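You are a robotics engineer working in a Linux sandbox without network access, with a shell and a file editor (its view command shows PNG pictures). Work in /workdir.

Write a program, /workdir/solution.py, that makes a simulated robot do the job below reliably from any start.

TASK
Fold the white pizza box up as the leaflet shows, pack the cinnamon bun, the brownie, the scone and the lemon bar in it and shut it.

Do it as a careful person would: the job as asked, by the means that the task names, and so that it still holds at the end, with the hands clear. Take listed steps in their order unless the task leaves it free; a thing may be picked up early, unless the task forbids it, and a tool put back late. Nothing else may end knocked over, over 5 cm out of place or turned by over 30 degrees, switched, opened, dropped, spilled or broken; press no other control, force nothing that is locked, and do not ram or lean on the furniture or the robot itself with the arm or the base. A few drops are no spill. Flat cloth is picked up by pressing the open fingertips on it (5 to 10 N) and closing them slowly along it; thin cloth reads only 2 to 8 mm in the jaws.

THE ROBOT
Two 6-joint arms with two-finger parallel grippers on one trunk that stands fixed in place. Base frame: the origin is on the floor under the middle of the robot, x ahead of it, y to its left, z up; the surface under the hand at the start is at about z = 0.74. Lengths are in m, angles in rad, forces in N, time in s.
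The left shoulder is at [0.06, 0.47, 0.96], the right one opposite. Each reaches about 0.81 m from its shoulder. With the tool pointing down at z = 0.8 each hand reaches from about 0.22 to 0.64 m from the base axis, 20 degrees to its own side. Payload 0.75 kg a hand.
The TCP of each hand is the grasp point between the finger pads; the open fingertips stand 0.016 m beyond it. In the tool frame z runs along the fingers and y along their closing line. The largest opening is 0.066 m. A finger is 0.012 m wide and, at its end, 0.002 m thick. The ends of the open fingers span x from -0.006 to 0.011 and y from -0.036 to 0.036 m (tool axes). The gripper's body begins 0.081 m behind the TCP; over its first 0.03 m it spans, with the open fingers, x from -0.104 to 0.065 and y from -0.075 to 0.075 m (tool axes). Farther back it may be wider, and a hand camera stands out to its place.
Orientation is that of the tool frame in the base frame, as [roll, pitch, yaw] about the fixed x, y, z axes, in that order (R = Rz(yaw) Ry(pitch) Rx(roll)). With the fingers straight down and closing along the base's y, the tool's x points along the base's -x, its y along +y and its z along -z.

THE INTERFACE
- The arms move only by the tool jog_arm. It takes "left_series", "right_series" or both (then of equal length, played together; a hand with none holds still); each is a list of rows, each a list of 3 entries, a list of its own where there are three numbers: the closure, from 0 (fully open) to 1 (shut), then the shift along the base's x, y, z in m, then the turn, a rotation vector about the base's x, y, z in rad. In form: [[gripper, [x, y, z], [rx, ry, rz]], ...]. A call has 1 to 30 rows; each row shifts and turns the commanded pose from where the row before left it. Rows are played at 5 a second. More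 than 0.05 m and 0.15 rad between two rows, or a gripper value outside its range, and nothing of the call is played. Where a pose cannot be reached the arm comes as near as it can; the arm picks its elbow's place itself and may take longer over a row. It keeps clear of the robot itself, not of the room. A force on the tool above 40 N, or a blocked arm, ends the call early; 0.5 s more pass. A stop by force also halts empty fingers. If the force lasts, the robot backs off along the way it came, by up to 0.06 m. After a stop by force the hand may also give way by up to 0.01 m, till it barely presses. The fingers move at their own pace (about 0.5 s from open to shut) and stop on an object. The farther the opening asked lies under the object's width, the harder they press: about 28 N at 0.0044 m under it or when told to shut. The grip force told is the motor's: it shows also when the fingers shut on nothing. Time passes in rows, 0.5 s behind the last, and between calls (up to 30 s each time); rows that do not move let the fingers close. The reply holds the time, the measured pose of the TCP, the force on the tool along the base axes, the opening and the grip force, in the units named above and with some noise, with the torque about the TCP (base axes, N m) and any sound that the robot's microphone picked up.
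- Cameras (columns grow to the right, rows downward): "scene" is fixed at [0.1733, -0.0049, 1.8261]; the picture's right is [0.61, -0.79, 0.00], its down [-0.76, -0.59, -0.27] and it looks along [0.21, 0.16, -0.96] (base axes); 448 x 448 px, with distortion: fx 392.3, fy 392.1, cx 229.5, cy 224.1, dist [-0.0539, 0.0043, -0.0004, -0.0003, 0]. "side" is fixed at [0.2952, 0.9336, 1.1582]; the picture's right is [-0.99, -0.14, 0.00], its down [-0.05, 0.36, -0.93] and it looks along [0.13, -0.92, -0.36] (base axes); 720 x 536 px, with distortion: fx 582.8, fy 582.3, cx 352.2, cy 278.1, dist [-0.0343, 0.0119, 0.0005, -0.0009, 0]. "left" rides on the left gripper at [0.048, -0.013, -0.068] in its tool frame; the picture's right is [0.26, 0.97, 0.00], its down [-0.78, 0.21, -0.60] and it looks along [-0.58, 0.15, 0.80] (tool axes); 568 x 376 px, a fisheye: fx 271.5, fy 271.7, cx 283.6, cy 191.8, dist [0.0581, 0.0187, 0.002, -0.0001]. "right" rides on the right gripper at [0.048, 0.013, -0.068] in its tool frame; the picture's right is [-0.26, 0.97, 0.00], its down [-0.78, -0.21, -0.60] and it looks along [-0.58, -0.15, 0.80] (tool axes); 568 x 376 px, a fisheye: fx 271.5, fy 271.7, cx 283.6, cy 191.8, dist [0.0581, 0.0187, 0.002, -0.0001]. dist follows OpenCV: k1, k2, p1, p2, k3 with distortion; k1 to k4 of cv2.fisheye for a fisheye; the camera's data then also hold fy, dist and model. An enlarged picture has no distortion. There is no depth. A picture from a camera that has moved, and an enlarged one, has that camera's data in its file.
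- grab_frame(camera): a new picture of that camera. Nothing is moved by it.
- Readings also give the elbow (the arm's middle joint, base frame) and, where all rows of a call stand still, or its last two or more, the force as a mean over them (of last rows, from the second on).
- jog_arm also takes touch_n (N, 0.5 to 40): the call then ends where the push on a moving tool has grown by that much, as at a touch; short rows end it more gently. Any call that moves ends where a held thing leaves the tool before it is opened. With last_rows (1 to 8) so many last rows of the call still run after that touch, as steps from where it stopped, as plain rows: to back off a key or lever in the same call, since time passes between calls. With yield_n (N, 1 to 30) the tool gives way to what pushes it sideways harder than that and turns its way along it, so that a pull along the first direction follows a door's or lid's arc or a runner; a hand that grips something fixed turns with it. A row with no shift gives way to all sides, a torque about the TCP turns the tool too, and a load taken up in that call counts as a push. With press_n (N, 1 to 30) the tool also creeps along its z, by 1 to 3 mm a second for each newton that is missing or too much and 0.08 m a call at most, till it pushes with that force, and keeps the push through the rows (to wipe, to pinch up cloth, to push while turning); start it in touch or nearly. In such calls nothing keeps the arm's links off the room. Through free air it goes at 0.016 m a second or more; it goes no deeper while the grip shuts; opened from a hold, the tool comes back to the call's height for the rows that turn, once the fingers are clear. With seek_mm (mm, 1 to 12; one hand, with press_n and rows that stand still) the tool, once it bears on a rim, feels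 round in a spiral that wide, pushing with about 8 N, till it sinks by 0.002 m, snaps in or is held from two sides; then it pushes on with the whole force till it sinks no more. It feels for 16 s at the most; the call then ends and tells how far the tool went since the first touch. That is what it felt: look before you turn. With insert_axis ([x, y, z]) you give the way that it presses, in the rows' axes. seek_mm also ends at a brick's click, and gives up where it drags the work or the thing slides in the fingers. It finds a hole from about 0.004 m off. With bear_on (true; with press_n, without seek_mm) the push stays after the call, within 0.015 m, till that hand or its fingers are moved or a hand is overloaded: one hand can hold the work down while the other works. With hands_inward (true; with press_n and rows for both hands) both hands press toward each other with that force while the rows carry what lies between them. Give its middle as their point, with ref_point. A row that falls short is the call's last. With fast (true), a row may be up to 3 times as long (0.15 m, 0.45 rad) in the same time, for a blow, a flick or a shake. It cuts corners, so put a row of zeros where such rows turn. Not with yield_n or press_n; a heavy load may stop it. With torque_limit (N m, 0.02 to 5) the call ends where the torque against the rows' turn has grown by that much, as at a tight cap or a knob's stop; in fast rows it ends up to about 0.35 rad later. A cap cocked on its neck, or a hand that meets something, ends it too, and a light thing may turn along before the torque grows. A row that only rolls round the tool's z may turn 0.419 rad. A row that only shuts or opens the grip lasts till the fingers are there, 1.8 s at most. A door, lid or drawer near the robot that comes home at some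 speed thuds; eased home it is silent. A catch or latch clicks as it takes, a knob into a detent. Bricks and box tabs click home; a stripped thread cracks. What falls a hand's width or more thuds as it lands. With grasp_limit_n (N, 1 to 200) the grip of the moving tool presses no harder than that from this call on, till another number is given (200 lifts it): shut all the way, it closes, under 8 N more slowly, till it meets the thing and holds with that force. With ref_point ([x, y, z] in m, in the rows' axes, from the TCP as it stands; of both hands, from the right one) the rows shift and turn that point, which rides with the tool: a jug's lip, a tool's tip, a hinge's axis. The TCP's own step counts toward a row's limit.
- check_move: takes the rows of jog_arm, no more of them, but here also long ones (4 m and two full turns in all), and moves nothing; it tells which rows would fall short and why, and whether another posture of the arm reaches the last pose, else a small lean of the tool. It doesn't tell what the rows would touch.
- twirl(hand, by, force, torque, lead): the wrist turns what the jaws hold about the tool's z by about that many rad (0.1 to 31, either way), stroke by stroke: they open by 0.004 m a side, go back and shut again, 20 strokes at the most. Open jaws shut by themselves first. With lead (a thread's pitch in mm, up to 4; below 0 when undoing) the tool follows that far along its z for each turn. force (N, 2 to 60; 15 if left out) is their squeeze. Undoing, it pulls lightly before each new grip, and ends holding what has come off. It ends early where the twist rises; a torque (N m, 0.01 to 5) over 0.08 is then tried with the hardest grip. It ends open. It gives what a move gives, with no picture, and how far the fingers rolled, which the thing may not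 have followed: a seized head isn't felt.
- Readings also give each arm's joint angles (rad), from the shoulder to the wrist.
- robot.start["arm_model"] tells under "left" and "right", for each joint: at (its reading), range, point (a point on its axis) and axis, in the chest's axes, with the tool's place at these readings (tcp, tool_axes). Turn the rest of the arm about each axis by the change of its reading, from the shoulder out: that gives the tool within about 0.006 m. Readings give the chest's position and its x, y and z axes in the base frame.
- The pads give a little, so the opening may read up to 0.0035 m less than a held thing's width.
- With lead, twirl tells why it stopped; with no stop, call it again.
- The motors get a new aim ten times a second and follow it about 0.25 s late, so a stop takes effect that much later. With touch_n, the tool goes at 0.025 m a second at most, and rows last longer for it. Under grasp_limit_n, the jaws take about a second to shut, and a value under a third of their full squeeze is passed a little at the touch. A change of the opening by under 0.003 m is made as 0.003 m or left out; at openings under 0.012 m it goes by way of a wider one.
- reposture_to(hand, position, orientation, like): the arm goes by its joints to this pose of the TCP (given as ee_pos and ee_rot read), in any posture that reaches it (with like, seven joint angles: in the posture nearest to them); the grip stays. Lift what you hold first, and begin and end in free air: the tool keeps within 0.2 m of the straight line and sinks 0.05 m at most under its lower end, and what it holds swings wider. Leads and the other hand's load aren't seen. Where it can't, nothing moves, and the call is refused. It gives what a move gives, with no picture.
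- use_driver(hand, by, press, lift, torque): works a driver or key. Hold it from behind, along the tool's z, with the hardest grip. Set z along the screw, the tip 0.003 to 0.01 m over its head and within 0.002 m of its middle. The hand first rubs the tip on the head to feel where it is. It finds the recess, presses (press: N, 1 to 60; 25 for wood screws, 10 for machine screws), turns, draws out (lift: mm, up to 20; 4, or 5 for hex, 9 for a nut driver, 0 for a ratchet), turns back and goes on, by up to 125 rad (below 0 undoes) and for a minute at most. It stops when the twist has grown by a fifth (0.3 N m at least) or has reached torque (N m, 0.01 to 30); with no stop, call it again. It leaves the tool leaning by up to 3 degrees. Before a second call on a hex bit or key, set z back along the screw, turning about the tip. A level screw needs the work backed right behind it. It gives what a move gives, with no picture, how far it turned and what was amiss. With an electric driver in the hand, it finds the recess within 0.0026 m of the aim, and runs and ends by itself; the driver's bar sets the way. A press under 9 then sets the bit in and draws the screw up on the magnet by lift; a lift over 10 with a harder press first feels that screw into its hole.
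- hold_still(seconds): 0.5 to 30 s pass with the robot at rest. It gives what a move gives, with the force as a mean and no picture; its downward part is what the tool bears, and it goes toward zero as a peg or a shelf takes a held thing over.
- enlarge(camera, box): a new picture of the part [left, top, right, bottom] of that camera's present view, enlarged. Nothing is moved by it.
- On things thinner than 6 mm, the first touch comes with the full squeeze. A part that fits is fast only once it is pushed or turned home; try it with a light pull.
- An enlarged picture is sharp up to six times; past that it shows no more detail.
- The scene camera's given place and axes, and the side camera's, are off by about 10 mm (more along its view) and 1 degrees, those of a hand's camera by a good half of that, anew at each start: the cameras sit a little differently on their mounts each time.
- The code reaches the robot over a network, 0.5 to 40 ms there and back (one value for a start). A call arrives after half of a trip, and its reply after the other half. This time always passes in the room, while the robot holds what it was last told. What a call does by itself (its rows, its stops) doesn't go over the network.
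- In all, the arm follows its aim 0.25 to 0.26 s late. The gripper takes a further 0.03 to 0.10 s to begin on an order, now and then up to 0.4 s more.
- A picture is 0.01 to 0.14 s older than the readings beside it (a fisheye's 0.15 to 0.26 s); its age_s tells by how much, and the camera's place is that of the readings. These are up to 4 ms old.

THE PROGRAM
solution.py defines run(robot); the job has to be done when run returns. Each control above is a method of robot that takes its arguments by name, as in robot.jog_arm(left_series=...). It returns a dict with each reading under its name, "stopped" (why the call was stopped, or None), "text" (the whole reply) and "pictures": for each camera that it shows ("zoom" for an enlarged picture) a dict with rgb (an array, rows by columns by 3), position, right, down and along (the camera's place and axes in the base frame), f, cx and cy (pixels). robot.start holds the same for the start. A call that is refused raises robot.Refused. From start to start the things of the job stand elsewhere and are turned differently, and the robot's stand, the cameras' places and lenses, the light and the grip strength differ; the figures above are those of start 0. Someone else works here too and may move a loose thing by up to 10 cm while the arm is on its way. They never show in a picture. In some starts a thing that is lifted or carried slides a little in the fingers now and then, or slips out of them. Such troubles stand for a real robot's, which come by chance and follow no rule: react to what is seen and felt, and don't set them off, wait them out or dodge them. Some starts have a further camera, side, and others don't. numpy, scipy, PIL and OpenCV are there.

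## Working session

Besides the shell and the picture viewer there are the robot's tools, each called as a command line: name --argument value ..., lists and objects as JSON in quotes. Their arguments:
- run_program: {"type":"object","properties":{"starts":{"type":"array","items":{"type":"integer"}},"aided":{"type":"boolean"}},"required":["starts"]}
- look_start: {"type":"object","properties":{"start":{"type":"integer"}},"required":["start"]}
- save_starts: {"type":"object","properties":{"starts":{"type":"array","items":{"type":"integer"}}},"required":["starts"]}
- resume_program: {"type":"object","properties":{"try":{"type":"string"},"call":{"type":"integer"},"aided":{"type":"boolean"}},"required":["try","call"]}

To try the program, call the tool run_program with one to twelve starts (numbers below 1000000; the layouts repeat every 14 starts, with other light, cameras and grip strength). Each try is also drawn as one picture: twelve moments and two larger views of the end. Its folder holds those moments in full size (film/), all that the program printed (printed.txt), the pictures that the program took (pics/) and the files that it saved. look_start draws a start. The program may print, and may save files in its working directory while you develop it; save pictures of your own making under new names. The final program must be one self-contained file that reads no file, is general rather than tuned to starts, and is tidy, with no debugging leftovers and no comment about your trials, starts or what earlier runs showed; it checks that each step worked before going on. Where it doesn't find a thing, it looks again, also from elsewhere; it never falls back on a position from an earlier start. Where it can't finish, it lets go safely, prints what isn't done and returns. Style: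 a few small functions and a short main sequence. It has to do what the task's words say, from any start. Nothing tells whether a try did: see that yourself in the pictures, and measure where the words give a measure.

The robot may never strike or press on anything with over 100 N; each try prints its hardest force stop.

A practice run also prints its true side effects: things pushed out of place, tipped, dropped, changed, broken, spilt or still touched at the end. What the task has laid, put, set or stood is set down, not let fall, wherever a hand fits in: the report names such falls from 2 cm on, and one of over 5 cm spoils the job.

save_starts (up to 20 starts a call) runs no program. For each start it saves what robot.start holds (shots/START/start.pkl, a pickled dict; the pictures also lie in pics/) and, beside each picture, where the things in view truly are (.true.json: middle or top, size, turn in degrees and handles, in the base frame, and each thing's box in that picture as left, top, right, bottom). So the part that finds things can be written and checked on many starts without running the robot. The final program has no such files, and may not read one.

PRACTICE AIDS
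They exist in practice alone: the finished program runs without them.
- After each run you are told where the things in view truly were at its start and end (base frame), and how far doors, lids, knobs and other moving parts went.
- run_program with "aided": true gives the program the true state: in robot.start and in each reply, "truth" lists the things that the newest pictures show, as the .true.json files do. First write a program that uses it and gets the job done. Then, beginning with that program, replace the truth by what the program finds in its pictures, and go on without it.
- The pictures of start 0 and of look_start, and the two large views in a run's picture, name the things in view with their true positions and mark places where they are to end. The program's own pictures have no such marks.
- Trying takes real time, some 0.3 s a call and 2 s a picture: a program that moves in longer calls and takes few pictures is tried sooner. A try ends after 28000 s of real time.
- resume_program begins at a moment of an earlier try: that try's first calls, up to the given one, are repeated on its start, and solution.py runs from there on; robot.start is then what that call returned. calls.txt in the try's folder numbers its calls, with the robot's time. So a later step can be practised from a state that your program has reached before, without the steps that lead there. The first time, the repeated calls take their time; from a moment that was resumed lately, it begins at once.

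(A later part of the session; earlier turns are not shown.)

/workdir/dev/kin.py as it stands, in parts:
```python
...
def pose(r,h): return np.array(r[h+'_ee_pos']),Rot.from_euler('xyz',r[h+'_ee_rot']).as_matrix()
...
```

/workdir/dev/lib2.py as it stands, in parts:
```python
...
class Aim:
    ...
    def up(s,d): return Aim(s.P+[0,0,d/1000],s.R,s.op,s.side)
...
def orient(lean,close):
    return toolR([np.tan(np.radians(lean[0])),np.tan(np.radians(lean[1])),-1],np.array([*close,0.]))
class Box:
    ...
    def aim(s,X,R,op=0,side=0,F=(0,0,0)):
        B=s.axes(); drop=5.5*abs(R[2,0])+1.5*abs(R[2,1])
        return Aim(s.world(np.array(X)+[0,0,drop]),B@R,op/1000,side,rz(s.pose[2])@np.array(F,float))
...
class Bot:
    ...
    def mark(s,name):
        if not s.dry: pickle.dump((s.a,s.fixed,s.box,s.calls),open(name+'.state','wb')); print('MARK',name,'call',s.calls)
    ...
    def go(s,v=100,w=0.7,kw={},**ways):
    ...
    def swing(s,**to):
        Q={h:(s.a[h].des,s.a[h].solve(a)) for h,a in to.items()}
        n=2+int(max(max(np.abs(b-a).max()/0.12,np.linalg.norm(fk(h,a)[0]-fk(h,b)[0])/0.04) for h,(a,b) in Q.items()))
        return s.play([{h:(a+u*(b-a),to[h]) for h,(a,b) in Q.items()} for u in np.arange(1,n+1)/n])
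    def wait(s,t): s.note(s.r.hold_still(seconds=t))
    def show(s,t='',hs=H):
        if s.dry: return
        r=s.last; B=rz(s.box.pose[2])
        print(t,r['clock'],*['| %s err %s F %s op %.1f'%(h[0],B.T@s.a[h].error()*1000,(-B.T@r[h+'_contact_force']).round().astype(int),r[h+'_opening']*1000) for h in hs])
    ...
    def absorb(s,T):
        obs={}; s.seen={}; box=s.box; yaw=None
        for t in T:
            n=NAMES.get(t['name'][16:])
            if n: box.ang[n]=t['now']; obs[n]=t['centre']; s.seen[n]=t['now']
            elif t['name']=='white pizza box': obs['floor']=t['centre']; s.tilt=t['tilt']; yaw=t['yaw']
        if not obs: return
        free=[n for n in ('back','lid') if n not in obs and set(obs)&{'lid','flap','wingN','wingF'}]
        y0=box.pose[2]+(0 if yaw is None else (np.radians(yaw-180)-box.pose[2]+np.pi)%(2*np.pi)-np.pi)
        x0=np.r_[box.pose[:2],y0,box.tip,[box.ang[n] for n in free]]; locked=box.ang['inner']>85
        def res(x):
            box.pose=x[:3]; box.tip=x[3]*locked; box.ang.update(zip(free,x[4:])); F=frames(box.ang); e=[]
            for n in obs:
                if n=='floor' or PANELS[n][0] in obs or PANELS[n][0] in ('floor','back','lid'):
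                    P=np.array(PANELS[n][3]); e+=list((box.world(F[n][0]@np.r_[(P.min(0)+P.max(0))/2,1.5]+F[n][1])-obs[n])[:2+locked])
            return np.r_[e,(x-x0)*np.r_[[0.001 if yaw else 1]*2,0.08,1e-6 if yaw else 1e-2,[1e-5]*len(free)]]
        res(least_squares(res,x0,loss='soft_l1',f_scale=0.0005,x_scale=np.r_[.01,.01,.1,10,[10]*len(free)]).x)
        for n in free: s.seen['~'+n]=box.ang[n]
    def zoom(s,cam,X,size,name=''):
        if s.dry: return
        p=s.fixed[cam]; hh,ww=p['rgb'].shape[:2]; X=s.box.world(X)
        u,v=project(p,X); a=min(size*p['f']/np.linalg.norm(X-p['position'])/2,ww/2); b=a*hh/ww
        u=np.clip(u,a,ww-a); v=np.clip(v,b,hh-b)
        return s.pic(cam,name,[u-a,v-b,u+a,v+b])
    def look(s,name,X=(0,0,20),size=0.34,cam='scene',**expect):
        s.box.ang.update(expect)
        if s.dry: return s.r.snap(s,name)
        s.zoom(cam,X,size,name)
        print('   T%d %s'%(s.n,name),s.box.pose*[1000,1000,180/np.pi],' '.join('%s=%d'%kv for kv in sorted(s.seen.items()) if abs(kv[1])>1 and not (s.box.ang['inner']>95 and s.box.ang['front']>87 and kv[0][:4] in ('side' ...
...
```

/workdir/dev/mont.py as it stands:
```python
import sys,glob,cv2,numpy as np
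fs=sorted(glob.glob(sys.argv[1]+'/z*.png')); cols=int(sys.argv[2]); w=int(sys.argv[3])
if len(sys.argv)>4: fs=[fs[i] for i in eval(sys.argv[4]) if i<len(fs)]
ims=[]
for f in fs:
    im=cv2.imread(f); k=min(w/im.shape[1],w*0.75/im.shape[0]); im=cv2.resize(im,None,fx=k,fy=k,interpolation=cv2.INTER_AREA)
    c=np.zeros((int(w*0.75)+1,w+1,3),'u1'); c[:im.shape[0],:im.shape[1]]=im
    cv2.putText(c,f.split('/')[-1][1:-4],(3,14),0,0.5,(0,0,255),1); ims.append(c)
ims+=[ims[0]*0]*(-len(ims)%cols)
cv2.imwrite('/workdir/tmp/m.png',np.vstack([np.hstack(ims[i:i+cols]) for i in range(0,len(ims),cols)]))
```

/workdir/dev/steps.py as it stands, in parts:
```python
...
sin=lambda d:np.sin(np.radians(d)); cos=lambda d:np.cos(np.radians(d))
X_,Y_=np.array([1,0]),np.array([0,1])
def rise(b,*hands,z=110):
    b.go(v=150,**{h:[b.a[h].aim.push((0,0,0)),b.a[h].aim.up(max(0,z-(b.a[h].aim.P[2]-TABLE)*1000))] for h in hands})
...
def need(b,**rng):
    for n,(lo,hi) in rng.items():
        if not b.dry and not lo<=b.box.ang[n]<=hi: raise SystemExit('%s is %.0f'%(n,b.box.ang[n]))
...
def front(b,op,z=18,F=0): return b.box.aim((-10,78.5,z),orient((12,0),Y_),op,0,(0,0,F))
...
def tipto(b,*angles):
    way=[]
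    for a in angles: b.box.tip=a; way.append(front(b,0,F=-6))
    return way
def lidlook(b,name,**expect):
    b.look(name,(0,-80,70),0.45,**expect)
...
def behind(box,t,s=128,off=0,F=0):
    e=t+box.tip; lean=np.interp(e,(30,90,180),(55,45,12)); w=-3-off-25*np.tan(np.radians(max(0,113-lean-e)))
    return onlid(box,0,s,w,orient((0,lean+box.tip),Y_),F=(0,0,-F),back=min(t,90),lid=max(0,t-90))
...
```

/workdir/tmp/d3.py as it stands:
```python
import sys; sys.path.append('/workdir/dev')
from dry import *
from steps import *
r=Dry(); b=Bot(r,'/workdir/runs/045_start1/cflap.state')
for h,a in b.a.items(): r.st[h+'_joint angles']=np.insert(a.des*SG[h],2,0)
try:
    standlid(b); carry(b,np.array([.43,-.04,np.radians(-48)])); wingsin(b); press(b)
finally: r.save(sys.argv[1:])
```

resume_program --try "045_start1" --call 210 --aided true

```text
start 1: the program crashed; ended at 416 s after 32 calls; force stops 0; side effects: none; picture: runs/047_start1/film.png
truly, at the start (base frame, m): white pizza box middle [0.39, 0.006, 0.741], turned 180.0 degrees; cinnamon bun middle [0.442, 0.301, 0.762], turned 17.0 degrees; white pizza box inside top [0.39, 0.004, 0.743], turned 180.0 degrees; brownie middle [0.356, 0.277, 0.761], turned 23.0 degrees; scone middle [0.328, 0.365, 0.763], turned 37.0 degrees; lemon bar middle [0.414, 0.39, 0.76], turned 102.0 degrees; white pizza box right side middle [0.287, 0.006, 0.741], turned to -0.0 degrees (shut 90.0, open 0.0); white pizza box right back ear middle [0.287, -0.101, 0.741], turned to 0.0 degrees (shut 90.0, open 0.0); white pizza box right front ear middle [0.288, 0.114, 0.741], turned to -0.0 degrees (shut 90.0, open 0.0); white pizza box back wall middle [0.389, -0.101, 0.741], turned to -0.0 degrees (shut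 90.0, open 0.0); white pizza box front wall middle [0.39, 0.113, 0.741], turned to -0.0 degrees (shut 90.0, open 0.0); white pizza box wall top middle [0.39, 0.142, 0.741], turned to -0.0 degrees (shut 90.0, open 0.0); white pizza box right lid wing middle [0.298, -0.206, 0.741], turned to 0.0 degrees (shut 90.0, open 0.0); white pizza box left side middle [0.492, 0.006, 0.741], turned to -0.0 degrees (shut 90.0, open 0.0); white pizza box inner wall middle [0.39, 0.171, 0.741], turned to 0.0 degrees (shut 90.0, open 0.0); white pizza box lid middle [0.389, -0.203, 0.741], turned to 0.0 degrees (shut 90.0, open 0.0)
truly, at the end (base frame, m): white pizza box middle [0.431, -0.04, 0.741], turned 131.0 degrees; cinnamon bun middle [0.442, 0.301, 0.762], turned 17.0 degrees; white pizza box inside top [0.429, -0.041, 0.743], turned 131.0 degrees; brownie middle [0.356, 0.277, 0.761], turned 23.0 degrees; scone middle [0.328, 0.365, 0.763], turned 37.0 degrees; lemon bar middle [0.414, 0.39, 0.76], turned 102.0 degrees; white pizza box left side middle [0.482, -0.098, 0.767], turned to 88.9 degrees (shut 90.0, open 0.0); white pizza box right side middle [0.38, 0.017, 0.767], turned to 88.9 degrees (shut 90.0, open 0.0); white pizza box right front ear middle [0.458, 0.047, 0.768], turned to 89.6 degrees (shut 90.0, open 0.0); white pizza box wall top middle [0.49, 0.012, 0.793], turned to 82.0 degrees (shut 90.0, open 0.0); white pizza box left back ear middle [0.403, -0.129, 0.768], turned to 88.0 degrees (shut 90.0, open 0.0); white pizza box right back ear middle [0.339, -0.056, 0.768], turned to 87.6 degrees (shut 90.0, open 0.0); white pizza box inner wall middle [0.487, 0.009, 0.768], turned to 97.2 degrees (shut 90.0, open 0.0); white pizza box front wall middle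 [0.492, 0.014, 0.767], turned to 89.5 degrees (shut 90.0, open 0.0); white pizza box right lid wing middle [0.247, -0.093, 0.835], turned to 59.8 degrees (shut 90.0, open 0.0); white pizza box left lid wing middle [0.355, -0.216, 0.835], turned to 59.4 degrees (shut 90.0, open 0.0)
truly, parts that move: white pizza box right side turns from 90 (shut) to 0 (open) degrees: -0 at the start, -0 to 88.9 on the way, 88.9 at the end; white pizza box right back ear turns from 90 (shut) to 0 (open) degrees: 0 at the start, 0 to 87.7 on the way, 87.6 at the end; white pizza box right front ear turns from 90 (shut) to 0 (open) degrees: -0 at the start, -0 to 89.7 on the way, 89.6 at the end; white pizza box back wall turns from 90 (shut) to 0 (open) degrees: -0 at the start, -0 to 39.1 on the way, 33.1 at the end; white pizza box front wall turns from 90 (shut) to 0 (open) degrees: -0 at the start, -0 to 90.1 on the way, 89.5 at the end; white pizza box wall top turns from 90 (shut) to 0 (open) degrees: -0 at the start, -0 to 82.4 on the way, 82 at the end; white pizza box right lid wing turns from 90 (shut) to 0 (open) degrees: 0 at the start, 0 to 100.9 on the way, 59.8 at the end; white pizza box left side turns from 90 (shut) to 0 (open) degrees: -0 at the start, -0 to 88.9 on the way, 88.9 at the end
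   T1 behind [390.9 -66.3 -11.6] flap=90 lid=-2 wingF=59 wingN=59 ~back=1 tip 11
   T2 l35 [390.9 -64.3 -11.2] flap=90 lid=26 wingF=59 wingN=59 ~back=90 
   T3 stands [390.8 -64.5 -11.3] flap=90 lid=10 wingF=59 ~back=41 
MARK stands call 222
   T4 carried [430.1 -40.1 -48.2] flap=90 wingF=59 ~back=42 ~lid=5 
MARK carried call 225
left [-1.0, -0.11, -0.06, -1.0, 0.18, -1.0, 0.43, 0.01]
right [-9.0, -9.0, -9.0, -9.0, 0.15, 0.12, 0.3, 0.29]
   T5 beside [429.8 -40.4 -48.3] back=39 flap=90 lid=10 wingF=59 wingN=59 
squeezed 402.2 | l err [-1.2 -4.6  1.8] F [10 -3 -2] op 0.0 | r err [-0.5 -0.8  3.5] F [-6 -4  0] op 0.0
   T6 squeezed [429.  -40.2 -48.1] back=38 flap=90 lid=9 wingF=103 wingN=100 
upright 405.2 | l err [2.1 0.9 2.7] F [-6  2  2] op 0.0 | r err [-21.   -2.4   0.5] F [1 6 0] op 0.0
   T7 upright [430.4 -40.6 -48.7] back=33 flap=90 lid=8 wingF=59 wingN=59 
l30 407.0 | l err [ 1.9 -1.4 -0.2] F [-1  0 -2] op 0.0 | r err [-22.5  -2.3   1.1] F [2 7 0] op 0.0
   T8 l30 [430.7 -40.3 -48.6] back=33 wingN=59 ~lid=5 
l68 412.6 | l err [ 1.1 -1.7 -0.3] F [-1  1 -2] op 0.0 | r err [-27.3  -1.9   0.2] F [ 1  7 -1] op 0.0
   T9 l68 [430.7 -40.3 -48.6] back=33 wingN=59 ~lid=-354 
MARK l68 call 238
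   T11 let [430.7 -40.4 -48.7] wingF=59 wingN=59 ~back=45 ~lid=-373 
MARK wingsin call 242
lid is -374
```

```bash
cd /workdir; cat >> dev/steps.py <<'E'
def flatten(b,s,last=158):
    box=b.box; n='wing'+'NF'[s>0]; R=orient((-15*s,5),X_)
    at=lambda u,z,op,N=0,D=0:box.aim((s*(72.2+u),-205,z),R,op,s,(-s*N,0,-D))
    arc=lambda t,op,N,D,e=0,r=30:at(r*cos(t)+1.5*sin(t)-e,1.5+r*sin(t)-1.5*cos(t),op,N,D)
    b.swing(right=at(36,85,45)); b.go(right=[at(36,25,45)]); b.look('by'+n,(0,-200,50),0.35)
    b.go(v=30,right=[at(20,25,45),arc(75,45,3,2,2),arc(90,45,5,4,5),arc(105,40,5,5,5)]); b.show('105'); b.look('105'+n,(0,-200,50),0.35,**{n:105})
    b.go(v=30,right=[arc(120,35,4,6,3),arc(135,30,3,6,1),arc(148,28,2,7),arc(last,28,2,7)]); b.wait(4); b.show('crimp'); b.look('crimp'+n,(0,-200,50),0.35,back=0,**{n:last})
    b.go(v=60,right=[arc(135,30,0,0),arc(105,35,0,0),at(15,35,45),at(22,85,45)]); b.look('square'+n,(0,-200,50),0.35,back=0,**{n:90})
def shut(b):
    box=b.box; at=lambda t,F=0,off=0:behind(box,t,F=F,off=off)
    b.go(left=tipto(b,6,12)); b.swing(right=behind(box,0,215).up(50)); b.go(right=[behind(box,0,195,8),behind(box,0,128,8)]); lidlook(b,'behind')
    for a,t in ((8,10),(4,20),(0,30)): b.go(left=tipto(b,a),right=[at(t)])
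    b.go(v=120,right=[at(t) for t in (45,60,75,90,100,110)]+[at(118,1)]); lidlook(b,'l28',back=90,lid=28); b.mark('l28')
    b.go(left=[front(b,30),front(b,30,62),box.aim((-10,200,80),orient((12,-20),Y_),30)]); b.look('free',(0,0,70),0.35)
    b.go(v=60,right=[at(t,2) for t in (128,136,144)]); b.look('l54',(0,0,70),0.35,lid=54); b.zoom('side',(0,0,70),0.35,'l54')
    b.go(v=60,right=[at(t,2) for t in (152,160,168)]); b.look('l78',(0,0,70),0.35,lid=78); b.zoom('side',(0,0,70),0.35,'l78')
    b.go(v=30,right=[at(175,3),at(180,6),at(180,14)]); b.wait(5); b.show('pressed'); b.look('l90',(0,0,70),0.35,lid=90); b.zoom('side',(0,0,70),0.35,'l90'); b.mark('pressed')
    b.go(v=40,right=[at(180),at(170),at(160)]); rise(b,'right',z=180); b.wait(5); b.look('shut',(0,0,70),0.35); b.zoom('side',(0,0,70),0.35,'shut')
E
python3 - <<'E'
s=open('/workdir/dev/lib2.py').read()
s=s.replace("res(least_squares(res,x0,loss","res(least_squares(res,x0,bounds=(x0-np.r_[1,1,1,60,[95]*len(free)],x0+np.r_[1,1,1,60,[95]*len(free)]),loss")
open('/workdir/dev/lib2.py','w').write(s)
E
sed -i 's/    standlid(b); carry.*/    flatten(b,1); flatten(b,-1); shut(b)/' tmp/d3.py; python3 tmp/d3.py  | sed 's/l:0:f+.earNf[^ ]* //'
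cat > solution.py <<'E'
import sys; sys.path.append('/workdir/dev')
from steps import *
def run(robot):
    b=Bot(robot,'/workdir/runs/045_start1/cflap.state')
    flatten(b,1); b.mark('wF'); flatten(b,-1); b.mark('wN'); need(b,wingN=(84,105),wingF=(84,105)); shut(b)
E
```

```text
bywingF  xmax 542   4s  | l el1.10 p1.05 r-0.9..-0.9 r el1.63 p0.75 r0.4..2.0 | l:0:f+/front,0:f-/earNf,0:f-/front,0:f-/inner,0:f-/rim,4:f+/earNf,4:f+/rim,6:f+/inner r:
105wingF xmax 499   5s  | l el1.10 p1.05 r-0.9..-0.9 r el1.69 p0.96 r2.0..2.0 | l:0:f+/front,0:f-/earNf,0:f-/front,0:f-/inner,0:f-/rim,4:f+/earNf,4:f+/rim,6:f+/inner r:0:f+/wingF
crimpwingF xmax 499  10s  | l el1.10 p1.05 r-0.9..-0.9 r el1.86 p0.90 r2.0..2.0 | l:0:f+/front,0:f-/earNf,0:f-/front,0:f-/inner,0:f-/rim,4:f+/earNf,4:f+/rim,6:f+/inner r:1:f+/wingF
squarewingF xmax 529  12s  | l el1.10 p1.05 r-0.9..-0.9 r el1.69 p0.92 r2.0..2.0 | l:0:f+/front,0:f-/earNf,0:f-/front,0:f-/inner,0:f-/rim,4:f+/earNf,4:f+/rim,6:f+/inner r:Traceback (most recent call last):
  File "/workdir/tmp/d3.py", line 7, in <module>
    flatten(b,1); flatten(b,-1); shut(b)
                  ~~~~~~~^^^^^^
  File "/workdir/dev/steps.py", line 207, in flatten
    b.swing(right=at(36,85,45)); b.go(right=[at(36,25,45)]); b.look('by'+n,(0,-200,50),0.35)
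                                 ~~~~^^^^^^^^^^^^^^^^^^^^^^
  File "/workdir/dev/lib2.py", line 107, in go
    steps.append({h:(s.a[h].solve(a),a) for h,a in mid.items()})
                     ~~~~~~~~~~~~^^^
  File "/workdir/dev/lib2.py", line 46, in solve
    if q is None or (q-s.off<LO).any() or (q-s.off>HI).any() or q[2]-s.off[2]<0.42: raise Unreachable('%s hand, %s %s'%(s.h,a.P*1000,q if q is None else q.round(2).tolist()))
                                                                                    ^^^^^^^^^^^^^^^^^^^^^^^^^^^^^^^^^^^^^^^^^^^^^^^^^^^^^^^^^^^^^^^^^^^^^^^^^^^^^^^^^^^^^^^^^^
lib2.Unreachable: right hand, [ 245.7 -250.3  805.7] [0.96, 0.04, 2.46, -0.41, 0.5, 3.08]
```

resume_program --try "045_start1" --call 210 --aided true

```text
start 1: the program crashed; ended at 386 s after 10 calls; force stops 0; side effects: bun box front is still touched; bun box inner is still touched; picture: runs/048_start1/film.png
truly, at the start (base frame, m): white pizza box middle [0.39, 0.006, 0.741], turned 180.0 degrees; cinnamon bun middle [0.442, 0.301, 0.762], turned 17.0 degrees; white pizza box inside top [0.39, 0.004, 0.743], turned 180.0 degrees; brownie middle [0.356, 0.277, 0.761], turned 23.0 degrees; scone middle [0.328, 0.365, 0.763], turned 37.0 degrees; lemon bar middle [0.414, 0.39, 0.76], turned 102.0 degrees; white pizza box right side middle [0.287, 0.006, 0.741], turned to -0.0 degrees (shut 90.0, open 0.0); white pizza box right back ear middle [0.287, -0.101, 0.741], turned to 0.0 degrees (shut 90.0, open 0.0); white pizza box right front ear middle [0.288, 0.114, 0.741], turned to -0.0 degrees (shut 90.0, open 0.0); white pizza box back wall middle [0.389, -0.101, 0.741], turned to -0.0 degrees (shut 90.0, open 0.0); white pizza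 box front wall middle [0.39, 0.113, 0.741], turned to -0.0 degrees (shut 90.0, open 0.0); white pizza box wall top middle [0.39, 0.142, 0.741], turned to -0.0 degrees (shut 90.0, open 0.0); white pizza box right lid wing middle [0.298, -0.206, 0.741], turned to 0.0 degrees (shut 90.0, open 0.0); white pizza box left side middle [0.492, 0.006, 0.741], turned to -0.0 degrees (shut 90.0, open 0.0); white pizza box inner wall middle [0.39, 0.171, 0.741], turned to 0.0 degrees (shut 90.0, open 0.0); white pizza box lid middle [0.389, -0.203, 0.741], turned to 0.0 degrees (shut 90.0, open 0.0)
truly, at the end (base frame, m): white pizza box middle [0.39, -0.07, 0.741], turned 167.0 degrees; cinnamon bun middle [0.442, 0.301, 0.762], turned 17.0 degrees; white pizza box inside top [0.389, -0.072, 0.743], turned 167.0 degrees; brownie middle [0.356, 0.277, 0.761], turned 23.0 degrees; scone middle [0.328, 0.365, 0.763], turned 37.0 degrees; lemon bar middle [0.414, 0.39, 0.76], turned 102.0 degrees; white pizza box inner wall middle [0.406, 0.003, 0.768], turned to 98.3 degrees (shut 90.0, open 0.0); white pizza box front wall middle [0.408, 0.009, 0.767], turned to 90.0 degrees (shut 90.0, open 0.0); white pizza box wall top middle [0.407, 0.006, 0.793], turned to 82.2 degrees (shut 90.0, open 0.0); white pizza box right front ear middle [0.361, 0.017, 0.768], turned to 89.6 degrees (shut 90.0, open 0.0); white pizza box left lid wing middle [0.412, -0.293, 0.765], turned to 90.6 degrees (shut 90.0, open 0.0); white pizza box right side middle [0.315, -0.053, 0.767], turned to 88.9 degrees (shut 90.0, open 0.0); white pizza box left side middle [0.465, -0.087, 0.767], turned to 88.9 degrees (shut 90.0, open 0.0); white pizza box lid middle [0.343, -0.274, 0.745], turned to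 -1.3 degrees (shut 90.0, open 0.0); white pizza box lid flap middle [0.326, -0.347, 0.768], turned to 91.1 degrees (shut 90.0, open 0.0); white pizza box left back ear middle [0.419, -0.158, 0.768], turned to 88.0 degrees (shut 90.0, open 0.0)
truly, parts that move: white pizza box right side turns from 90 (shut) to 0 (open) degrees: -0 at the start, -0 to 88.9 on the way, 88.9 at the end; white pizza box right back ear turns from 90 (shut) to 0 (open) degrees: 0 at the start, 0 to 0 on the way, 0 at the end; white pizza box right front ear turns from 90 (shut) to 0 (open) degrees: -0 at the start, -0 to 89.7 on the way, 89.6 at the end; white pizza box back wall turns from 90 (shut) to 0 (open) degrees: -0 at the start, -0 to -0 on the way, -0 at the end; white pizza box front wall turns from 90 (shut) to 0 (open) degrees: -0 at the start, -0 to 90.1 on the way, 90 at the end; white pizza box wall top turns from 90 (shut) to 0 (open) degrees: -0 at the start, -0 to 82.2 on the way, 82.2 at the end; white pizza box right lid wing turns from 90 (shut) to 0 (open) degrees: 0 at the start, 0 to 0 on the way, 0 at the end; white pizza box left side turns from 90 (shut) to 0 (open) degrees: -0 at the start, -0 to 88.9 on the way, 88.9 at the end
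   T1 bywingF [392.3 -70.5 -11.2] flap=91 wingF=59 ~back=1 
105 376.3 | l err [-3.5 -4.2 -2.1] F [ 0  0 -7] op 8.6 | r err [-5.  -3.3 -0.8] F [-7 -2  1] op 40.8
   T2 105wingF [389.1 -70.3 -13.4] flap=91 wingF=104 
crimp 383.1 | l err [-4.1 -5.2 -2.1] F [ 1 -1 -7] op 9.1 | r err [-4.3 -2.4 -3.5] F [-4  0 -4] op 27.0
   T3 crimpwingF [385.5 -69.8 -16. ] flap=91 wingF=156 
   T4 squarewingF [389.7 -70.2 -13. ] flap=91 lid=-1 wingF=90 ~back=2 
MARK wF call 220
Traceback (most recent call last):
  File "solution.py", line 5, in run
    flatten(b,1); b.mark('wF'); flatten(b,-1); b.mark('wN'); need(b,wingN=(84,105),wingF=(84,105)); shut(b)
                                ~~~~~~~^^^^^^
  File "/workdir/dev/steps.py", line 207, in flatten
    b.swing(right=at(36,85,45)); b.go(right=[at(36,25,45)]); b.look('by'+n,(0,-200,50),0.35)
    ~~~~~~~^^^^^^^^^^^^^^^^^^^^
  File "/workdir/dev/lib2.py", line 111, in swing
    Q={h:(s.a[h].des,s.a[h].solve(a)) for h,a in to.items()}
                     ~~~~~~~~~~~~^^^
  File "/workdir/dev/lib2.py", line 46, in solve
    if q is None or (q-s.off<LO).any() or (q-s.off>HI).any() or q[2]-s.off[2]<0.42: raise Unreachable('%s hand, %s %s'%(s.h,a.P*1000,q if q is None else q.round(2).tolist()))
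                                                                                    ^^^^^^^^^^^^^^^^^^^^^^^^^^^^^^^^^^^^^^^^^^^^^^^^^^^^^^^^^^^^^^^^^^^^^^^^^^^^^^^^^^^^^^^^^^
lib2.Unreachable: right hand, [ 238.2 -245.9  825.2] [0.99, -0.03, 2.44, -0.37, 0.59, 3.1]
```

```bash
cd /workdir; python3 - <<'E'
s=open('dev/steps.py').read()
s=s.replace("R=orient((-15*s,5),X_)\n    at=lambda u,z,op,N=0,D=0:box.aim((s*(72.2+u),-205,z),R,op,s,","R=orient((-15*s,5),X_*s)\n    at=lambda u,z,op,N=0,D=0:box.aim((s*(72.2+u),-205,z),R,op,1,")
open('dev/steps.py','w').write(s)
E
python3 tmp/d3.py  | sed 's/l:0:f+.\(earNf\|front\)[^ ]* //' | tail -12
cat > solution.py <<'E'
import sys; sys.path.append('/workdir/dev')
from steps import *
def run(robot):
    b=Bot(robot,'/workdir/runs/048_start1/wF.state')
    flatten(b,-1); b.mark('wN'); need(b,wingN=(84,105),wingF=(84,105)); shut(b)
E
```

```text
squarewingF xmax 529  12s  | l el1.10 p1.05 r-0.9..-0.9 r el1.69 p0.92 r2.0..2.0 | r:
bywingN  xmax 499  17s -6:f+/platform | l el1.10 p1.05 r-0.9..-0.9 r el1.73 p0.35 r-0.1..1.9 | r:
105wingN xmax 499  19s -1:f+/platform | l el1.10 p1.05 r-0.9..-0.9 r el2.38 p0.34 r-0.1..0.1 | r:0:f+/wingN
crimpwingN xmax 499  23s 15:rail/platform | l el1.10 p1.05 r-0.9..-0.9 r el2.36 p0.30 r-0.1..-0.1 | r:1:f+/wingN
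squarewingN xmax 499  26s 11:rail/platform | l el1.10 p1.05 r-0.9..-0.9 r el2.36 p0.32 r-0.2..-0.0 | r:
behind   xmax 502  30s 29:rail/table | l el1.22 p0.78 r-0.8..-0.7 r el2.39 p0.56 r-1.3..-0.2 | r:5:f+/flap,5:f+/lid
l28      xmax 497  34s  | l el1.10 p0.82 r-0.8..-0.7 r el1.82 p0.61 r-1.3..0.5 | r:1:f+/lid,2:f-/lid
free     xmax 530  36s 26:rail/f+ | l el1.08 p0.70 r-0.8..-0.1 r el1.82 p0.63 r0.5..0.5 | l: r:1:f+/lid,2:f-/lid
l54      xmax 530  37s  | l el1.72 p0.70 r-0.1..-0.1 r el1.56 p0.65 r0.5..0.8 | l: r:1:f+/lid,2:f-/lid
l78      xmax 530  39s  | l el1.72 p0.70 r-0.1..-0.1 r el1.34 p0.76 r0.8..1.0 | l: r:1:f-/lid,2:f+/lid
l90      xmax 530  45s  | l el1.72 p0.70 r-0.1..-0.1 r el1.25 p0.88 r1.0..1.0 | l: r:1:f-/lid,2:f+/lid
shut     xmax 530  53s  | l el1.72 p0.70 r-0.1..-0.1 r el1.25 p0.82 r0.9..1.0 | l: r:
```

```bash
cd /workdir; cat >> dev/steps.py <<'E'
def drag(b,goal):
    box=b.box; start=box.pose.copy(); way=[]
    for u in np.linspace(0,1,6): box.pose=start+u*(goal-start); way.append(front(b,0,19))
    b.go(left=way+[front(b,0,F=-6)]); b.look('dragged',(0,-120,30),0.45)
E
sed -i 's/    flatten(b,1); flatten(b,-1); shut(b)/    flatten(b,1); drag(b,np.array([.405,-.07,np.radians(-2)])); flatten(b,-1); shut(b)/' tmp/d3.py; python3 tmp/d3.py  | sed 's/l:0:f+.\(earNf\|front\)[^ ]* //' | tail -11 | head -5
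sed -i 's/    flatten(b,-1);/    drag(b,np.array([.405,-.07,np.radians(-2)])); flatten(b,-1);/' solution.py
```

```text
bywingN  xmax 494  19s 15:rail/platform | l el1.07 p1.09 r-1.0..-1.0 r el1.72 p0.27 r-0.5..1.9 | r:
105wingN xmax 494  21s 20:rail/platform | l el1.07 p1.09 r-1.0..-1.0 r el2.30 p0.28 r-0.6..-0.4 | r:0:f+/wingN
crimpwingN xmax 494  26s  | l el1.07 p1.09 r-1.0..-1.0 r el2.27 p0.27 r-0.6..-0.6 | r:1:f+/wingN
squarewingN xmax 494  28s  | l el1.07 p1.09 r-1.0..-1.0 r el2.28 p0.29 r-0.6..-0.5 | r:
behind   xmax 515  32s 29:rail/table | l el1.21 p0.77 r-1.0..-0.9 r el2.11 p0.50 r-1.1..-0.6 | r:5:f+/flap,5:f+/lid
```

resume_program --try "048_start1" --call 220 --aided true

```text
start 1: the program crashed; ended at 411 s after 13 calls; force stops 0; side effects: bun box front is still touched; bun box inner is still touched; picture: runs/049_start1/film.png
truly, at the start (base frame, m): white pizza box middle [0.39, 0.006, 0.741], turned 180.0 degrees; cinnamon bun middle [0.442, 0.301, 0.762], turned 17.0 degrees; white pizza box inside top [0.39, 0.004, 0.743], turned 180.0 degrees; brownie middle [0.356, 0.277, 0.761], turned 23.0 degrees; scone middle [0.328, 0.365, 0.763], turned 37.0 degrees; lemon bar middle [0.414, 0.39, 0.76], turned 102.0 degrees; white pizza box right side middle [0.287, 0.006, 0.741], turned to -0.0 degrees (shut 90.0, open 0.0); white pizza box right back ear middle [0.287, -0.101, 0.741], turned to 0.0 degrees (shut 90.0, open 0.0); white pizza box right front ear middle [0.288, 0.114, 0.741], turned to -0.0 degrees (shut 90.0, open 0.0); white pizza box back wall middle [0.389, -0.101, 0.741], turned to -0.0 degrees (shut 90.0, open 0.0); white pizza box front wall middle [0.39, 0.113, 0.741], turned to -0.0 degrees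 (shut 90.0, open 0.0); white pizza box wall top middle [0.39, 0.142, 0.741], turned to -0.0 degrees (shut 90.0, open 0.0); white pizza box right lid wing middle [0.298, -0.206, 0.741], turned to 0.0 degrees (shut 90.0, open 0.0); white pizza box left side middle [0.492, 0.006, 0.741], turned to -0.0 degrees (shut 90.0, open 0.0); white pizza box inner wall middle [0.39, 0.171, 0.741], turned to 0.0 degrees (shut 90.0, open 0.0); white pizza box lid middle [0.389, -0.203, 0.741], turned to 0.0 degrees (shut 90.0, open 0.0)
truly, at the end (base frame, m): white pizza box middle [0.413, -0.064, 0.741], turned -179.0 degrees; cinnamon bun middle [0.442, 0.301, 0.762], turned 17.0 degrees; white pizza box inside top [0.413, -0.066, 0.743], turned -179.0 degrees; brownie middle [0.356, 0.277, 0.761], turned 23.0 degrees; scone middle [0.328, 0.365, 0.763], turned 37.0 degrees; lemon bar middle [0.414, 0.39, 0.76], turned 102.0 degrees; white pizza box inner wall middle [0.412, 0.011, 0.768], turned to 98.2 degrees (shut 90.0, open 0.0); white pizza box front wall middle [0.411, 0.018, 0.767], turned to 89.9 degrees (shut 90.0, open 0.0); white pizza box wall top middle [0.412, 0.014, 0.793], turned to 82.4 degrees (shut 90.0, open 0.0); white pizza box right front ear middle [0.364, 0.013, 0.768], turned to 89.6 degrees (shut 90.0, open 0.0); white pizza box right lid wing middle [0.337, -0.272, 0.785], turned to 62.6 degrees (shut 90.0, open 0.0); white pizza box lid middle [0.418, -0.27, 0.768], turned to -0.8 degrees (shut 90.0, open 0.0); white pizza box lid flap middle [0.42, -0.341, 0.804], turned to 91.1 degrees (shut 90.0, open 0.0); white pizza box right side middle [0.336, -0.066, 0.767], turned to 88.9 degrees (shut 90.0, open 0.0); white pizza box left side middle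 [0.49, -0.062, 0.767], turned to 88.9 degrees (shut 90.0, open 0.0); white pizza box left lid wing middle [0.49, -0.268, 0.788], turned to 90.3 degrees (shut 90.0, open 0.0)
truly, parts that move: white pizza box right side turns from 90 (shut) to 0 (open) degrees: -0 at the start, -0 to 88.9 on the way, 88.9 at the end; white pizza box right back ear turns from 90 (shut) to 0 (open) degrees: 0 at the start, 0 to 0 on the way, 0 at the end; white pizza box right front ear turns from 90 (shut) to 0 (open) degrees: -0 at the start, -0 to 89.7 on the way, 89.6 at the end; white pizza box back wall turns from 90 (shut) to 0 (open) degrees: -0 at the start, -0 to -0 on the way, -0 at the end; white pizza box front wall turns from 90 (shut) to 0 (open) degrees: -0 at the start, -0 to 90.1 on the way, 89.9 at the end; white pizza box wall top turns from 90 (shut) to 0 (open) degrees: -0 at the start, -0 to 82.4 on the way, 82.4 at the end; white pizza box right lid wing turns from 90 (shut) to 0 (open) degrees: 0 at the start, 0 to 83 on the way, 62.6 at the end; white pizza box left side turns from 90 (shut) to 0 (open) degrees: -0 at the start, -0 to 88.9 on the way, 88.9 at the end
   T1 dragged [404.7 -67.4  -2.7] flap=91 lid=-1 wingF=90 ~back=2 
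   T2 bywingN [404.8 -67.4  -2.6] flap=91 lid=-1 wingN=59 ~back=2 
105 401.2 | l err [-0.6  2.9 -2.8] F [ 2 -3 -8] op 8.3 | r err [ 1.2 -3.  -0.6] F [6 4 0] op 40.3
   T3 105wingN [409.1 -66.2   0.6] flap=91 lid=-1 wingN=83 ~back=1 
crimp 408.2 | l err [ 2.2  4.6 -2.3] F [  1  -2 -10] op 9.4 | r err [-3.3 -2.4 -3.6] F [ 5  1 -2] op 27.3
   T4 crimpwingN [418.1 -63.1   5.7] flap=91 wingN=77 
   T5 squarewingN [413.3 -64.1   1.4] flap=91 wingN=62 ~back=12 
MARK wN call 233
wingN is 63
```

```bash
cd /workdir; python3 dev/mont.py runs/049_start1 2 800 "[1,2,3,4]"; ls runs/049_start1/film
```

```text
00_369s.png
01_369s.png
02_369s.png
03_395s.png
04_395s.png
05_395s.png
06_395s.png
07_395s.png
08_395s.png
09_411s.png
10_411s.png
11_411s.png
```

View /workdir/tmp/m.png

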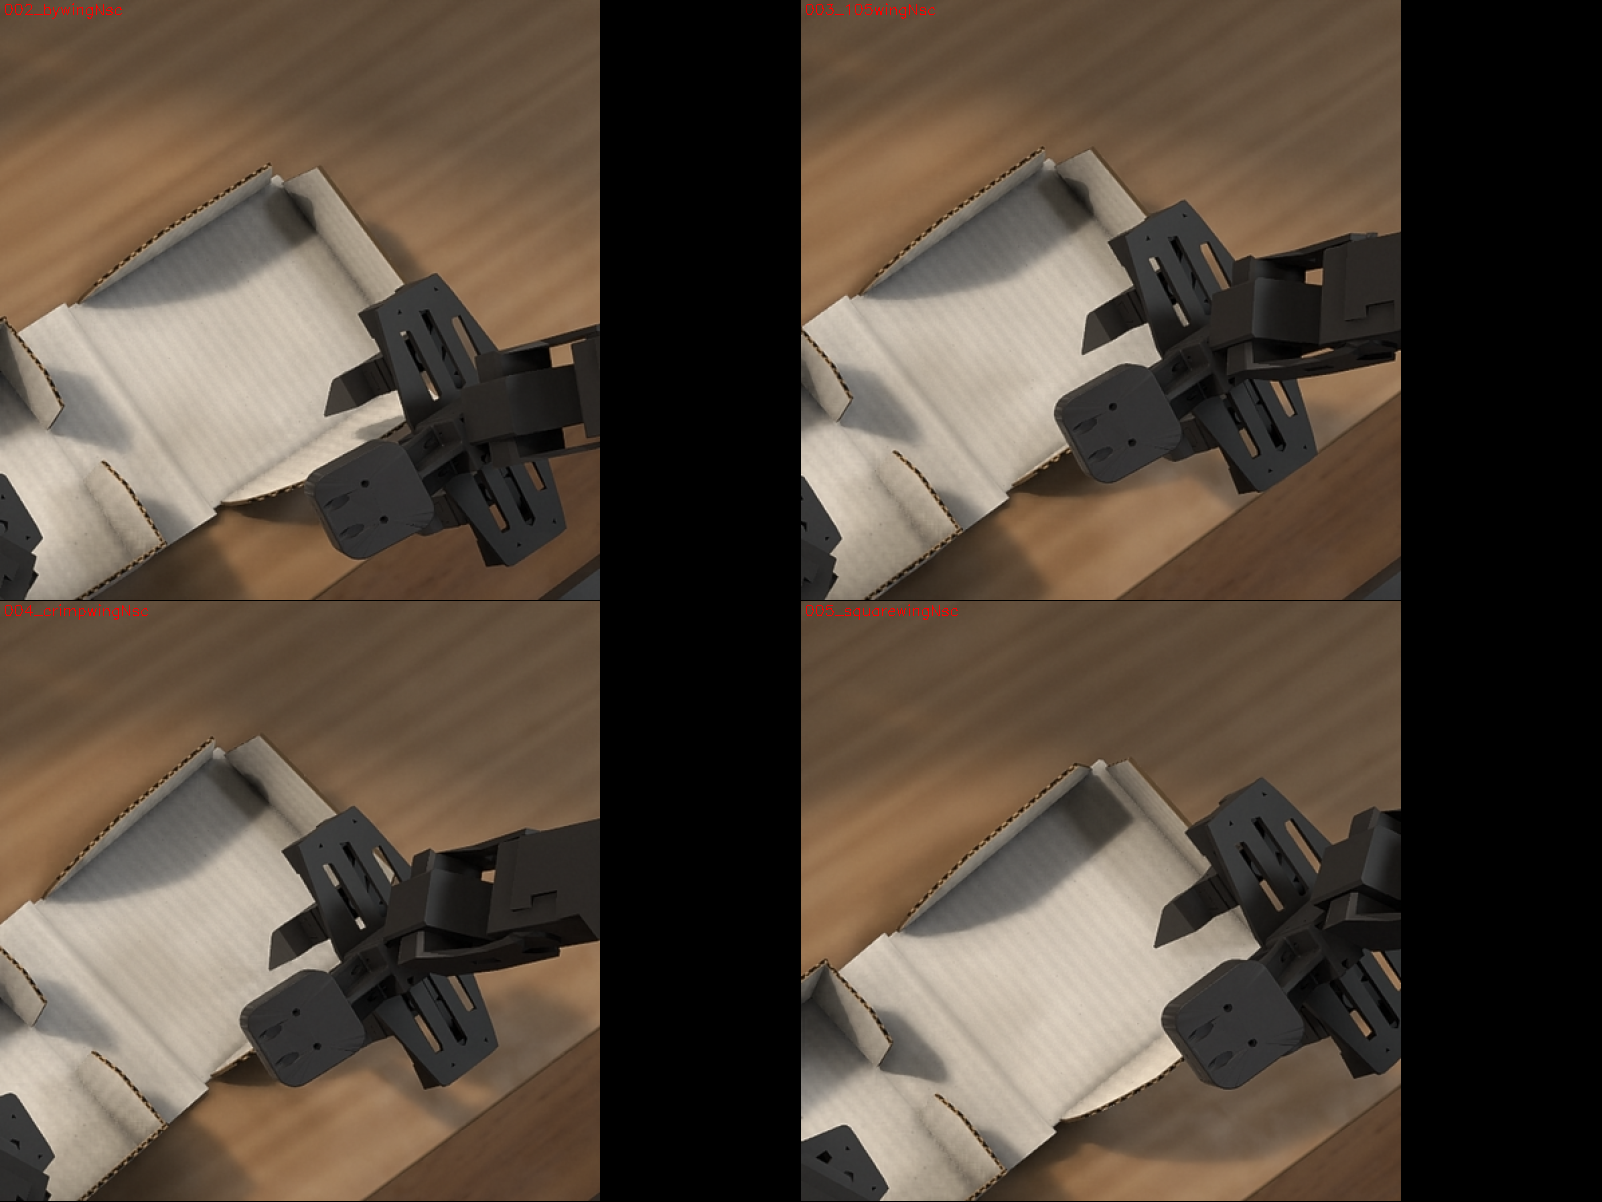

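```bash
cd /workdir; python3 - <<'E'
s=open('dev/steps.py').read()
i=s.index('def flatten('); j=s.index('def shut(',i)
s=s[:i]+'''def flatten(b,n,last=158):
    box=b.box; o,d,side={'wingN':((-72.2,-212),(-1,0),1),'wingF':((72.2,-212),(1,0),1),'flap':((0,-285),(0,-1),-1)}[n]; o,d=np.array(o),np.array(d)
    def at(u,z,lean,op,k=0,N=0,D=0): return box.aim((*(o+u*d),z),orient(lean*d,d*side),op,k*side,(*(-N*d),-D))
    held=lambda t:at(26*cos(t),1.5+26*sin(t),t-90,0)
    arc=lambda t,lean,op,N,D:at(26*cos(t)+1.5*sin(t),1.5+26*sin(t)-1.5*cos(t),lean,op,1,N,D)
    b.swing(right=at(8,85,0,54)); b.go(right=[at(8,26,0,54)]); b.look('by'+n,(0,-200,50),0.35)
    b.go(right=[at(4,27,0,25)]+[held(90)]*4); b.show('held'); b.look('held'+n,(0,-200,50),0.35,**{n:90})
    b.go(right=[held(t) for t in (103,116,130)]); b.show('twist'); b.look('tw'+n,(0,-200,50),0.35,**{n:125})
    b.go(v=30,w=0.4,right=[arc(131,38,10,2,5),arc(133,25,20,2,6),arc(136,10,28,2,7)]); b.show('open'); b.look('op'+n,(0,-200,50),0.35,**{n:135})
    b.go(v=30,right=[arc(148,4,30,2,7),arc(last,0,30,2,8)]); b.wait(4); b.show('crimp'); b.look('crimp'+n,(0,-200,50),0.35,back=0,**{n:last})
    b.go(v=60,right=[arc(135,0,32,0,0),arc(105,0,35,0,0),at(15,32,0,45,1),at(18,85,0,45,1)]); b.look('square'+n,(0,-200,50),0.35,back=0,**{n:90})
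'''+s[j:]
open('dev/steps.py','w').write(s)
E
sed -i "s/flatten(b,1);/flatten(b,'flap'); flatten(b,'wingF');/; s/flatten(b,-1)/flatten(b,'wingN')/" tmp/d3.py; sed -i "s/flatten(b,-1)/flatten(b,'wingN')/" solution.py; python3 tmp/d3.py  | sed 's/l el1[^ ]* [^ ]* [^ ]* //; s/l:0:f+.\(earNf\|front\)[^ ]* //' | head -20
```

```text
byflap   xmax 499   1s  | r el2.27 p0.55 r0.4..0.6 | r:
heldflap xmax 499   3s  | r el2.29 p0.55 r0.6..0.6 | r:0:f+/flap,0:f-/flap
twflap   xmax 499   4s  | r el1.84 p0.66 r0.8..1.2 | r:0:f-/flap,1:f+/flap
opflap   xmax 499   6s  | r el1.85 p0.73 r0.9..1.2 | r:0:f-/flap
crimpflap xmax 499  10s  | r el2.17 p0.56 r0.7..0.8 | r:1:f-/flap
squareflap xmax 499  12s  | r el2.21 p0.57 r0.6..0.7 | r:
bywingF  xmax 507  16s  | r el1.84 p0.75 r0.7..2.2 | r:
heldwingF xmax 499  17s  | r el1.88 p0.74 r2.2..2.2 | r:0:f+/wingF,0:f-/wingF
twwingF  xmax 499  19s  | r el2.00 p0.38 r-3.0..2.9 | r:0:f+/wingF,0:f-/wingFTraceback (most recent call last):
  File "/workdir/tmp/d3.py", line 7, in <module>
    flatten(b,'flap'); flatten(b,'wingF'); drag(b,np.array([.405,-.07,np.radians(-2)])); flatten(b,'wingN'); shut(b)
                       ~~~~~~~^^^^^^^^^^^
  File "/workdir/dev/steps.py", line 211, in flatten
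    b.go(v=30,w=0.4,right=[arc(131,38,10,2,5),arc(133,25,20,2,6),arc(136,10,28,2,7)]); b.show('open'); b.look('op'+n,(0,-200,50),0.35,**{n:135})
    ~~~~^^^^^^^^^^^^^^^^^^^^^^^^^^^^^^^^^^^^^^^^^^^^^^^^^^^^^^^^^^^^^^^^^^^^^^^^^^^^^
  File "/workdir/dev/lib2.py", line 107, in go
    steps.append({h:(s.a[h].solve(a),a) for h,a in mid.items()})
                     ~~~~~~~~~~~~^^^
  File "/workdir/dev/lib2.py", line 46, in solve
    if q is None or (q-s.off<LO).any() or (q-s.off>HI).any() or q[2]-s.off[2]<0.42: raise Unreachable('%s hand, %s %s'%(s.h,a.P*1000,q if q is None else q.round(2).tolist()))
                                                                                    ^^^^^^^^^^^^^^^^^^^^^^^^^^^^^^^^^^^^^^^^^^^^^^^^^^^^^^^^^^^^^^^^^^^^^^^^^^^^^^^^^^^^^^^^^^
lib2.Unreachable: right hand, [ 404.6 -289.4  761.7] [0.66, 0.39, 2.23, -0.77, 0.39, 3.12]
```

resume_program --try "048_start1" --call 220 --aided true

```text
start 1: the program crashed; ended at 426 s after 27 calls; force stops 0; side effects: none; picture: runs/050_start1/film.png
truly, at the start (base frame, m): white pizza box middle [0.39, 0.006, 0.741], turned 180.0 degrees; cinnamon bun middle [0.442, 0.301, 0.762], turned 17.0 degrees; white pizza box inside top [0.39, 0.004, 0.743], turned 180.0 degrees; brownie middle [0.356, 0.277, 0.761], turned 23.0 degrees; scone middle [0.328, 0.365, 0.763], turned 37.0 degrees; lemon bar middle [0.414, 0.39, 0.76], turned 102.0 degrees; white pizza box right side middle [0.287, 0.006, 0.741], turned to -0.0 degrees (shut 90.0, open 0.0); white pizza box right back ear middle [0.287, -0.101, 0.741], turned to 0.0 degrees (shut 90.0, open 0.0); white pizza box right front ear middle [0.288, 0.114, 0.741], turned to -0.0 degrees (shut 90.0, open 0.0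); white pizza box back wall middle [0.389, -0.101, 0.741], turned to -0.0 degrees (shut 90.0, open 0.0); white pizza box front wall middle [0.39, 0.113, 0.741], turned to -0.0 degrees (shut 90.0, open 0.0); white pizza box wall top middle [0.39, 0.142, 0.741], turned to -0.0 degrees (shut 90.0, open 0.0); white pizza box right lid wing middle [0.298, -0.206, 0.741], turned to 0.0 degrees (shut 90.0, open 0.0); white pizza box left side middle [0.492, 0.006, 0.741], turned to -0.0 degrees (shut 90.0, open 0.0); white pizza box inner wall middle [0.39, 0.171, 0.741], turned to 0.0 degrees (shut 90.0, open 0.0); white pizza box lid middle [0.389, -0.203, 0.741], turned to 0.0 degrees (shut 90.0, open 0.0)
truly, at the end (base frame, m): white pizza box middle [0.411, 0.141, 0.741], turned -179.0 degrees; cinnamon bun middle [0.441, 0.301, 0.762], turned 17.0 degrees; white pizza box inside top [0.411, 0.139, 0.743], turned -179.0 degrees; brownie middle [0.356, 0.277, 0.761], turned 23.0 degrees; scone middle [0.328, 0.365, 0.763], turned 37.0 degrees; lemon bar middle [0.414, 0.39, 0.76], turned 102.0 degrees; white pizza box lid flap middle [0.414, -0.084, 0.895], turned to 74.0 degrees (shut 90.0, open 0.0); white pizza box wall top middle [0.41, 0.219, 0.793], turned to 81.6 degrees (shut 90.0, open 0.0); white pizza box right side middle [0.334, 0.14, 0.767], turned to 88.9 degrees (shut 90.0, open 0.0); white pizza box inner wall middle [0.41, 0.216, 0.768], turned to 97.5 degrees (shut 90.0, open 0.0); white pizza box front wall middle [0.409, 0.223, 0.767], turned to 89.5 degrees (shut 90.0, open 0.0); white pizza box right front ear middle [0.362, 0.219, 0.768], turned to 89.6 degrees (shut 90.0, open 0.0); white pizza box lid middle [0.413, -0.038, 0.824], turned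 to 7.1 degrees (shut 90.0, open 0.0); white pizza box right back ear middle [0.363, 0.061, 0.768], turned to 87.8 degrees (shut 90.0, open 0.0); white pizza box left side middle [0.488, 0.142, 0.767], turned to 88.9 degrees (shut 90.0, open 0.0); white pizza box left front ear middle [0.457, 0.22, 0.768], turned to 89.6 degrees (shut 90.0, open 0.0)
truly, parts that move: white pizza box right side turns from 90 (shut) to 0 (open) degrees: -0 at the start, -0 to 88.9 on the way, 88.9 at the end; white pizza box right back ear turns from 90 (shut) to 0 (open) degrees: 0 at the start, 0 to 87.8 on the way, 87.8 at the end; white pizza box right front ear turns from 90 (shut) to 0 (open) degrees: -0 at the start, -0 to 89.8 on the way, 89.6 at the end; white pizza box back wall turns from 90 (shut) to 0 (open) degrees: -0 at the start, -0 to 1.8 on the way, -0 at the end; white pizza box front wall turns from 90 (shut) to 0 (open) degrees: -0 at the start, -0 to 90.2 on the way, 89.5 at the end; white pizza box wall top turns from 90 (shut) to 0 (open) degrees: -0 at the start, -0 to 82.3 on the way, 81.6 at the end; white pizza box right lid wing turns from 90 (shut) to 0 (open) degrees: 0 at the start, 0 to 152.5 on the way, 87.8 at the end; white pizza box left side turns from 90 (shut) to 0 (open) degrees: -0 at the start, -0 to 88.9 on the way, 88.9 at the end
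gged [404.3 -66.   -2.5] flap=91 lid=-1 wingF=90 wingN=59 ~back=2 
   T2 bywingN [404.3 -65.9  -2.5] flap=91 lid=-1 wingN=59 ~back=2 
held 397.1 | l err [-0.8  3.6 -2.5] F [ 4 -5 -9] op 8.3 | r err [-0.8  1.5  0.3] F [ 3  2 -2] op 27.8
   T3 heldwingN [405.  -66.1  -2.2] flap=91 lid=-1 wingN=66 ~back=1 
twist 398.8 | l err [-0.6  3.4 -2. ] F [ 3 -5 -9] op 8.3 | r err [0.4 2.6 1.9] F [ 4  3 -2] op 3.1
   T4 twwingN [405.8 -66.1  -1.6] back=1 flap=91 lid=-2 wingN=123 
open 401.2 | l err [-0.7  3.7 -2.3] F [ 3 -5 -9] op 8.3 | r err [-1.6  0.2  1.6] F [-1 -4 -3] op 29.1
   T5 opwingN [406.8 -66.   -1. ] flap=91 wingF=90 wingN=119 
crimp 406.8 | l err [-0.5  3.5 -2.3] F [  4  -4 -10] op 8.3 | r err [-2.4  0.7  1.5] F [-2 -3 -1] op 28.6
   T6 crimpwingN [406.8 -66.2  -0.9] flap=91 wingF=90 wingN=152 
   T7 squarewingN [406.9 -66.1  -0.8] flap=91 wingN=87 ~back=1 
MARK wN call 236
   T8 behind [406.1 -62.5   0.1] flap=73 lid=-2 wingF=90 wingN=87 tip 11
   T9 l28 [407.1 -59.6   0.9] flap=73 lid=24 wingF=90 wingN=87 ~back=90 
MARK l28 call 245
   T10 free [410.8 140.8   0.8] flap=74 lid=7 wingN=87 ~back=35 
Traceback (most recent call last):
  File "solution.py", line 5, in run
    drag(b,np.array([.405,-.07,np.radians(-2)])); flatten(b,'wingN'); b.mark('wN'); need(b,wingN=(84,105),wingF=(84,105)); shut(b)
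                                                                                                                           ~~~~^^^
  File "/workdir/dev/steps.py", line 220, in shut
    b.go(v=60,right=[at(t,2) for t in (128,136,144)]); b.look('l54',(0,0,70),0.35,lid=54); b.zoom('side',(0,0,70),0.35,'l54')
    ~~~~^^^^^^^^^^^^^^^^^^^^^^^^^^^^^^^^^^^^^^^^^^^^^
  File "/workdir/dev/lib2.py", line 107, in go
    steps.append({h:(s.a[h].solve(a),a) for h,a in mid.items()})
                     ~~~~~~~~~~~~^^^
  File "/workdir/dev/lib2.py", line 46, in solve
    if q is None or (q-s.off<LO).any() or (q-s.off>HI).any() or q[2]-s.off[2]<0.42: raise Unreachable('%s hand, %s %s'%(s.h,a.P*1000,q if q is None else q.round(2).tolist()))
                                                                                    ^^^^^^^^^^^^^^^^^^^^^^^^^^^^^^^^^^^^^^^^^^^^^^^^^^^^^^^^^^^^^^^^^^^^^^^^^^^^^^^^^^^^^^^^^^
lib2.Unreachable: right hand, [410.6 124.4 895.9] None
```

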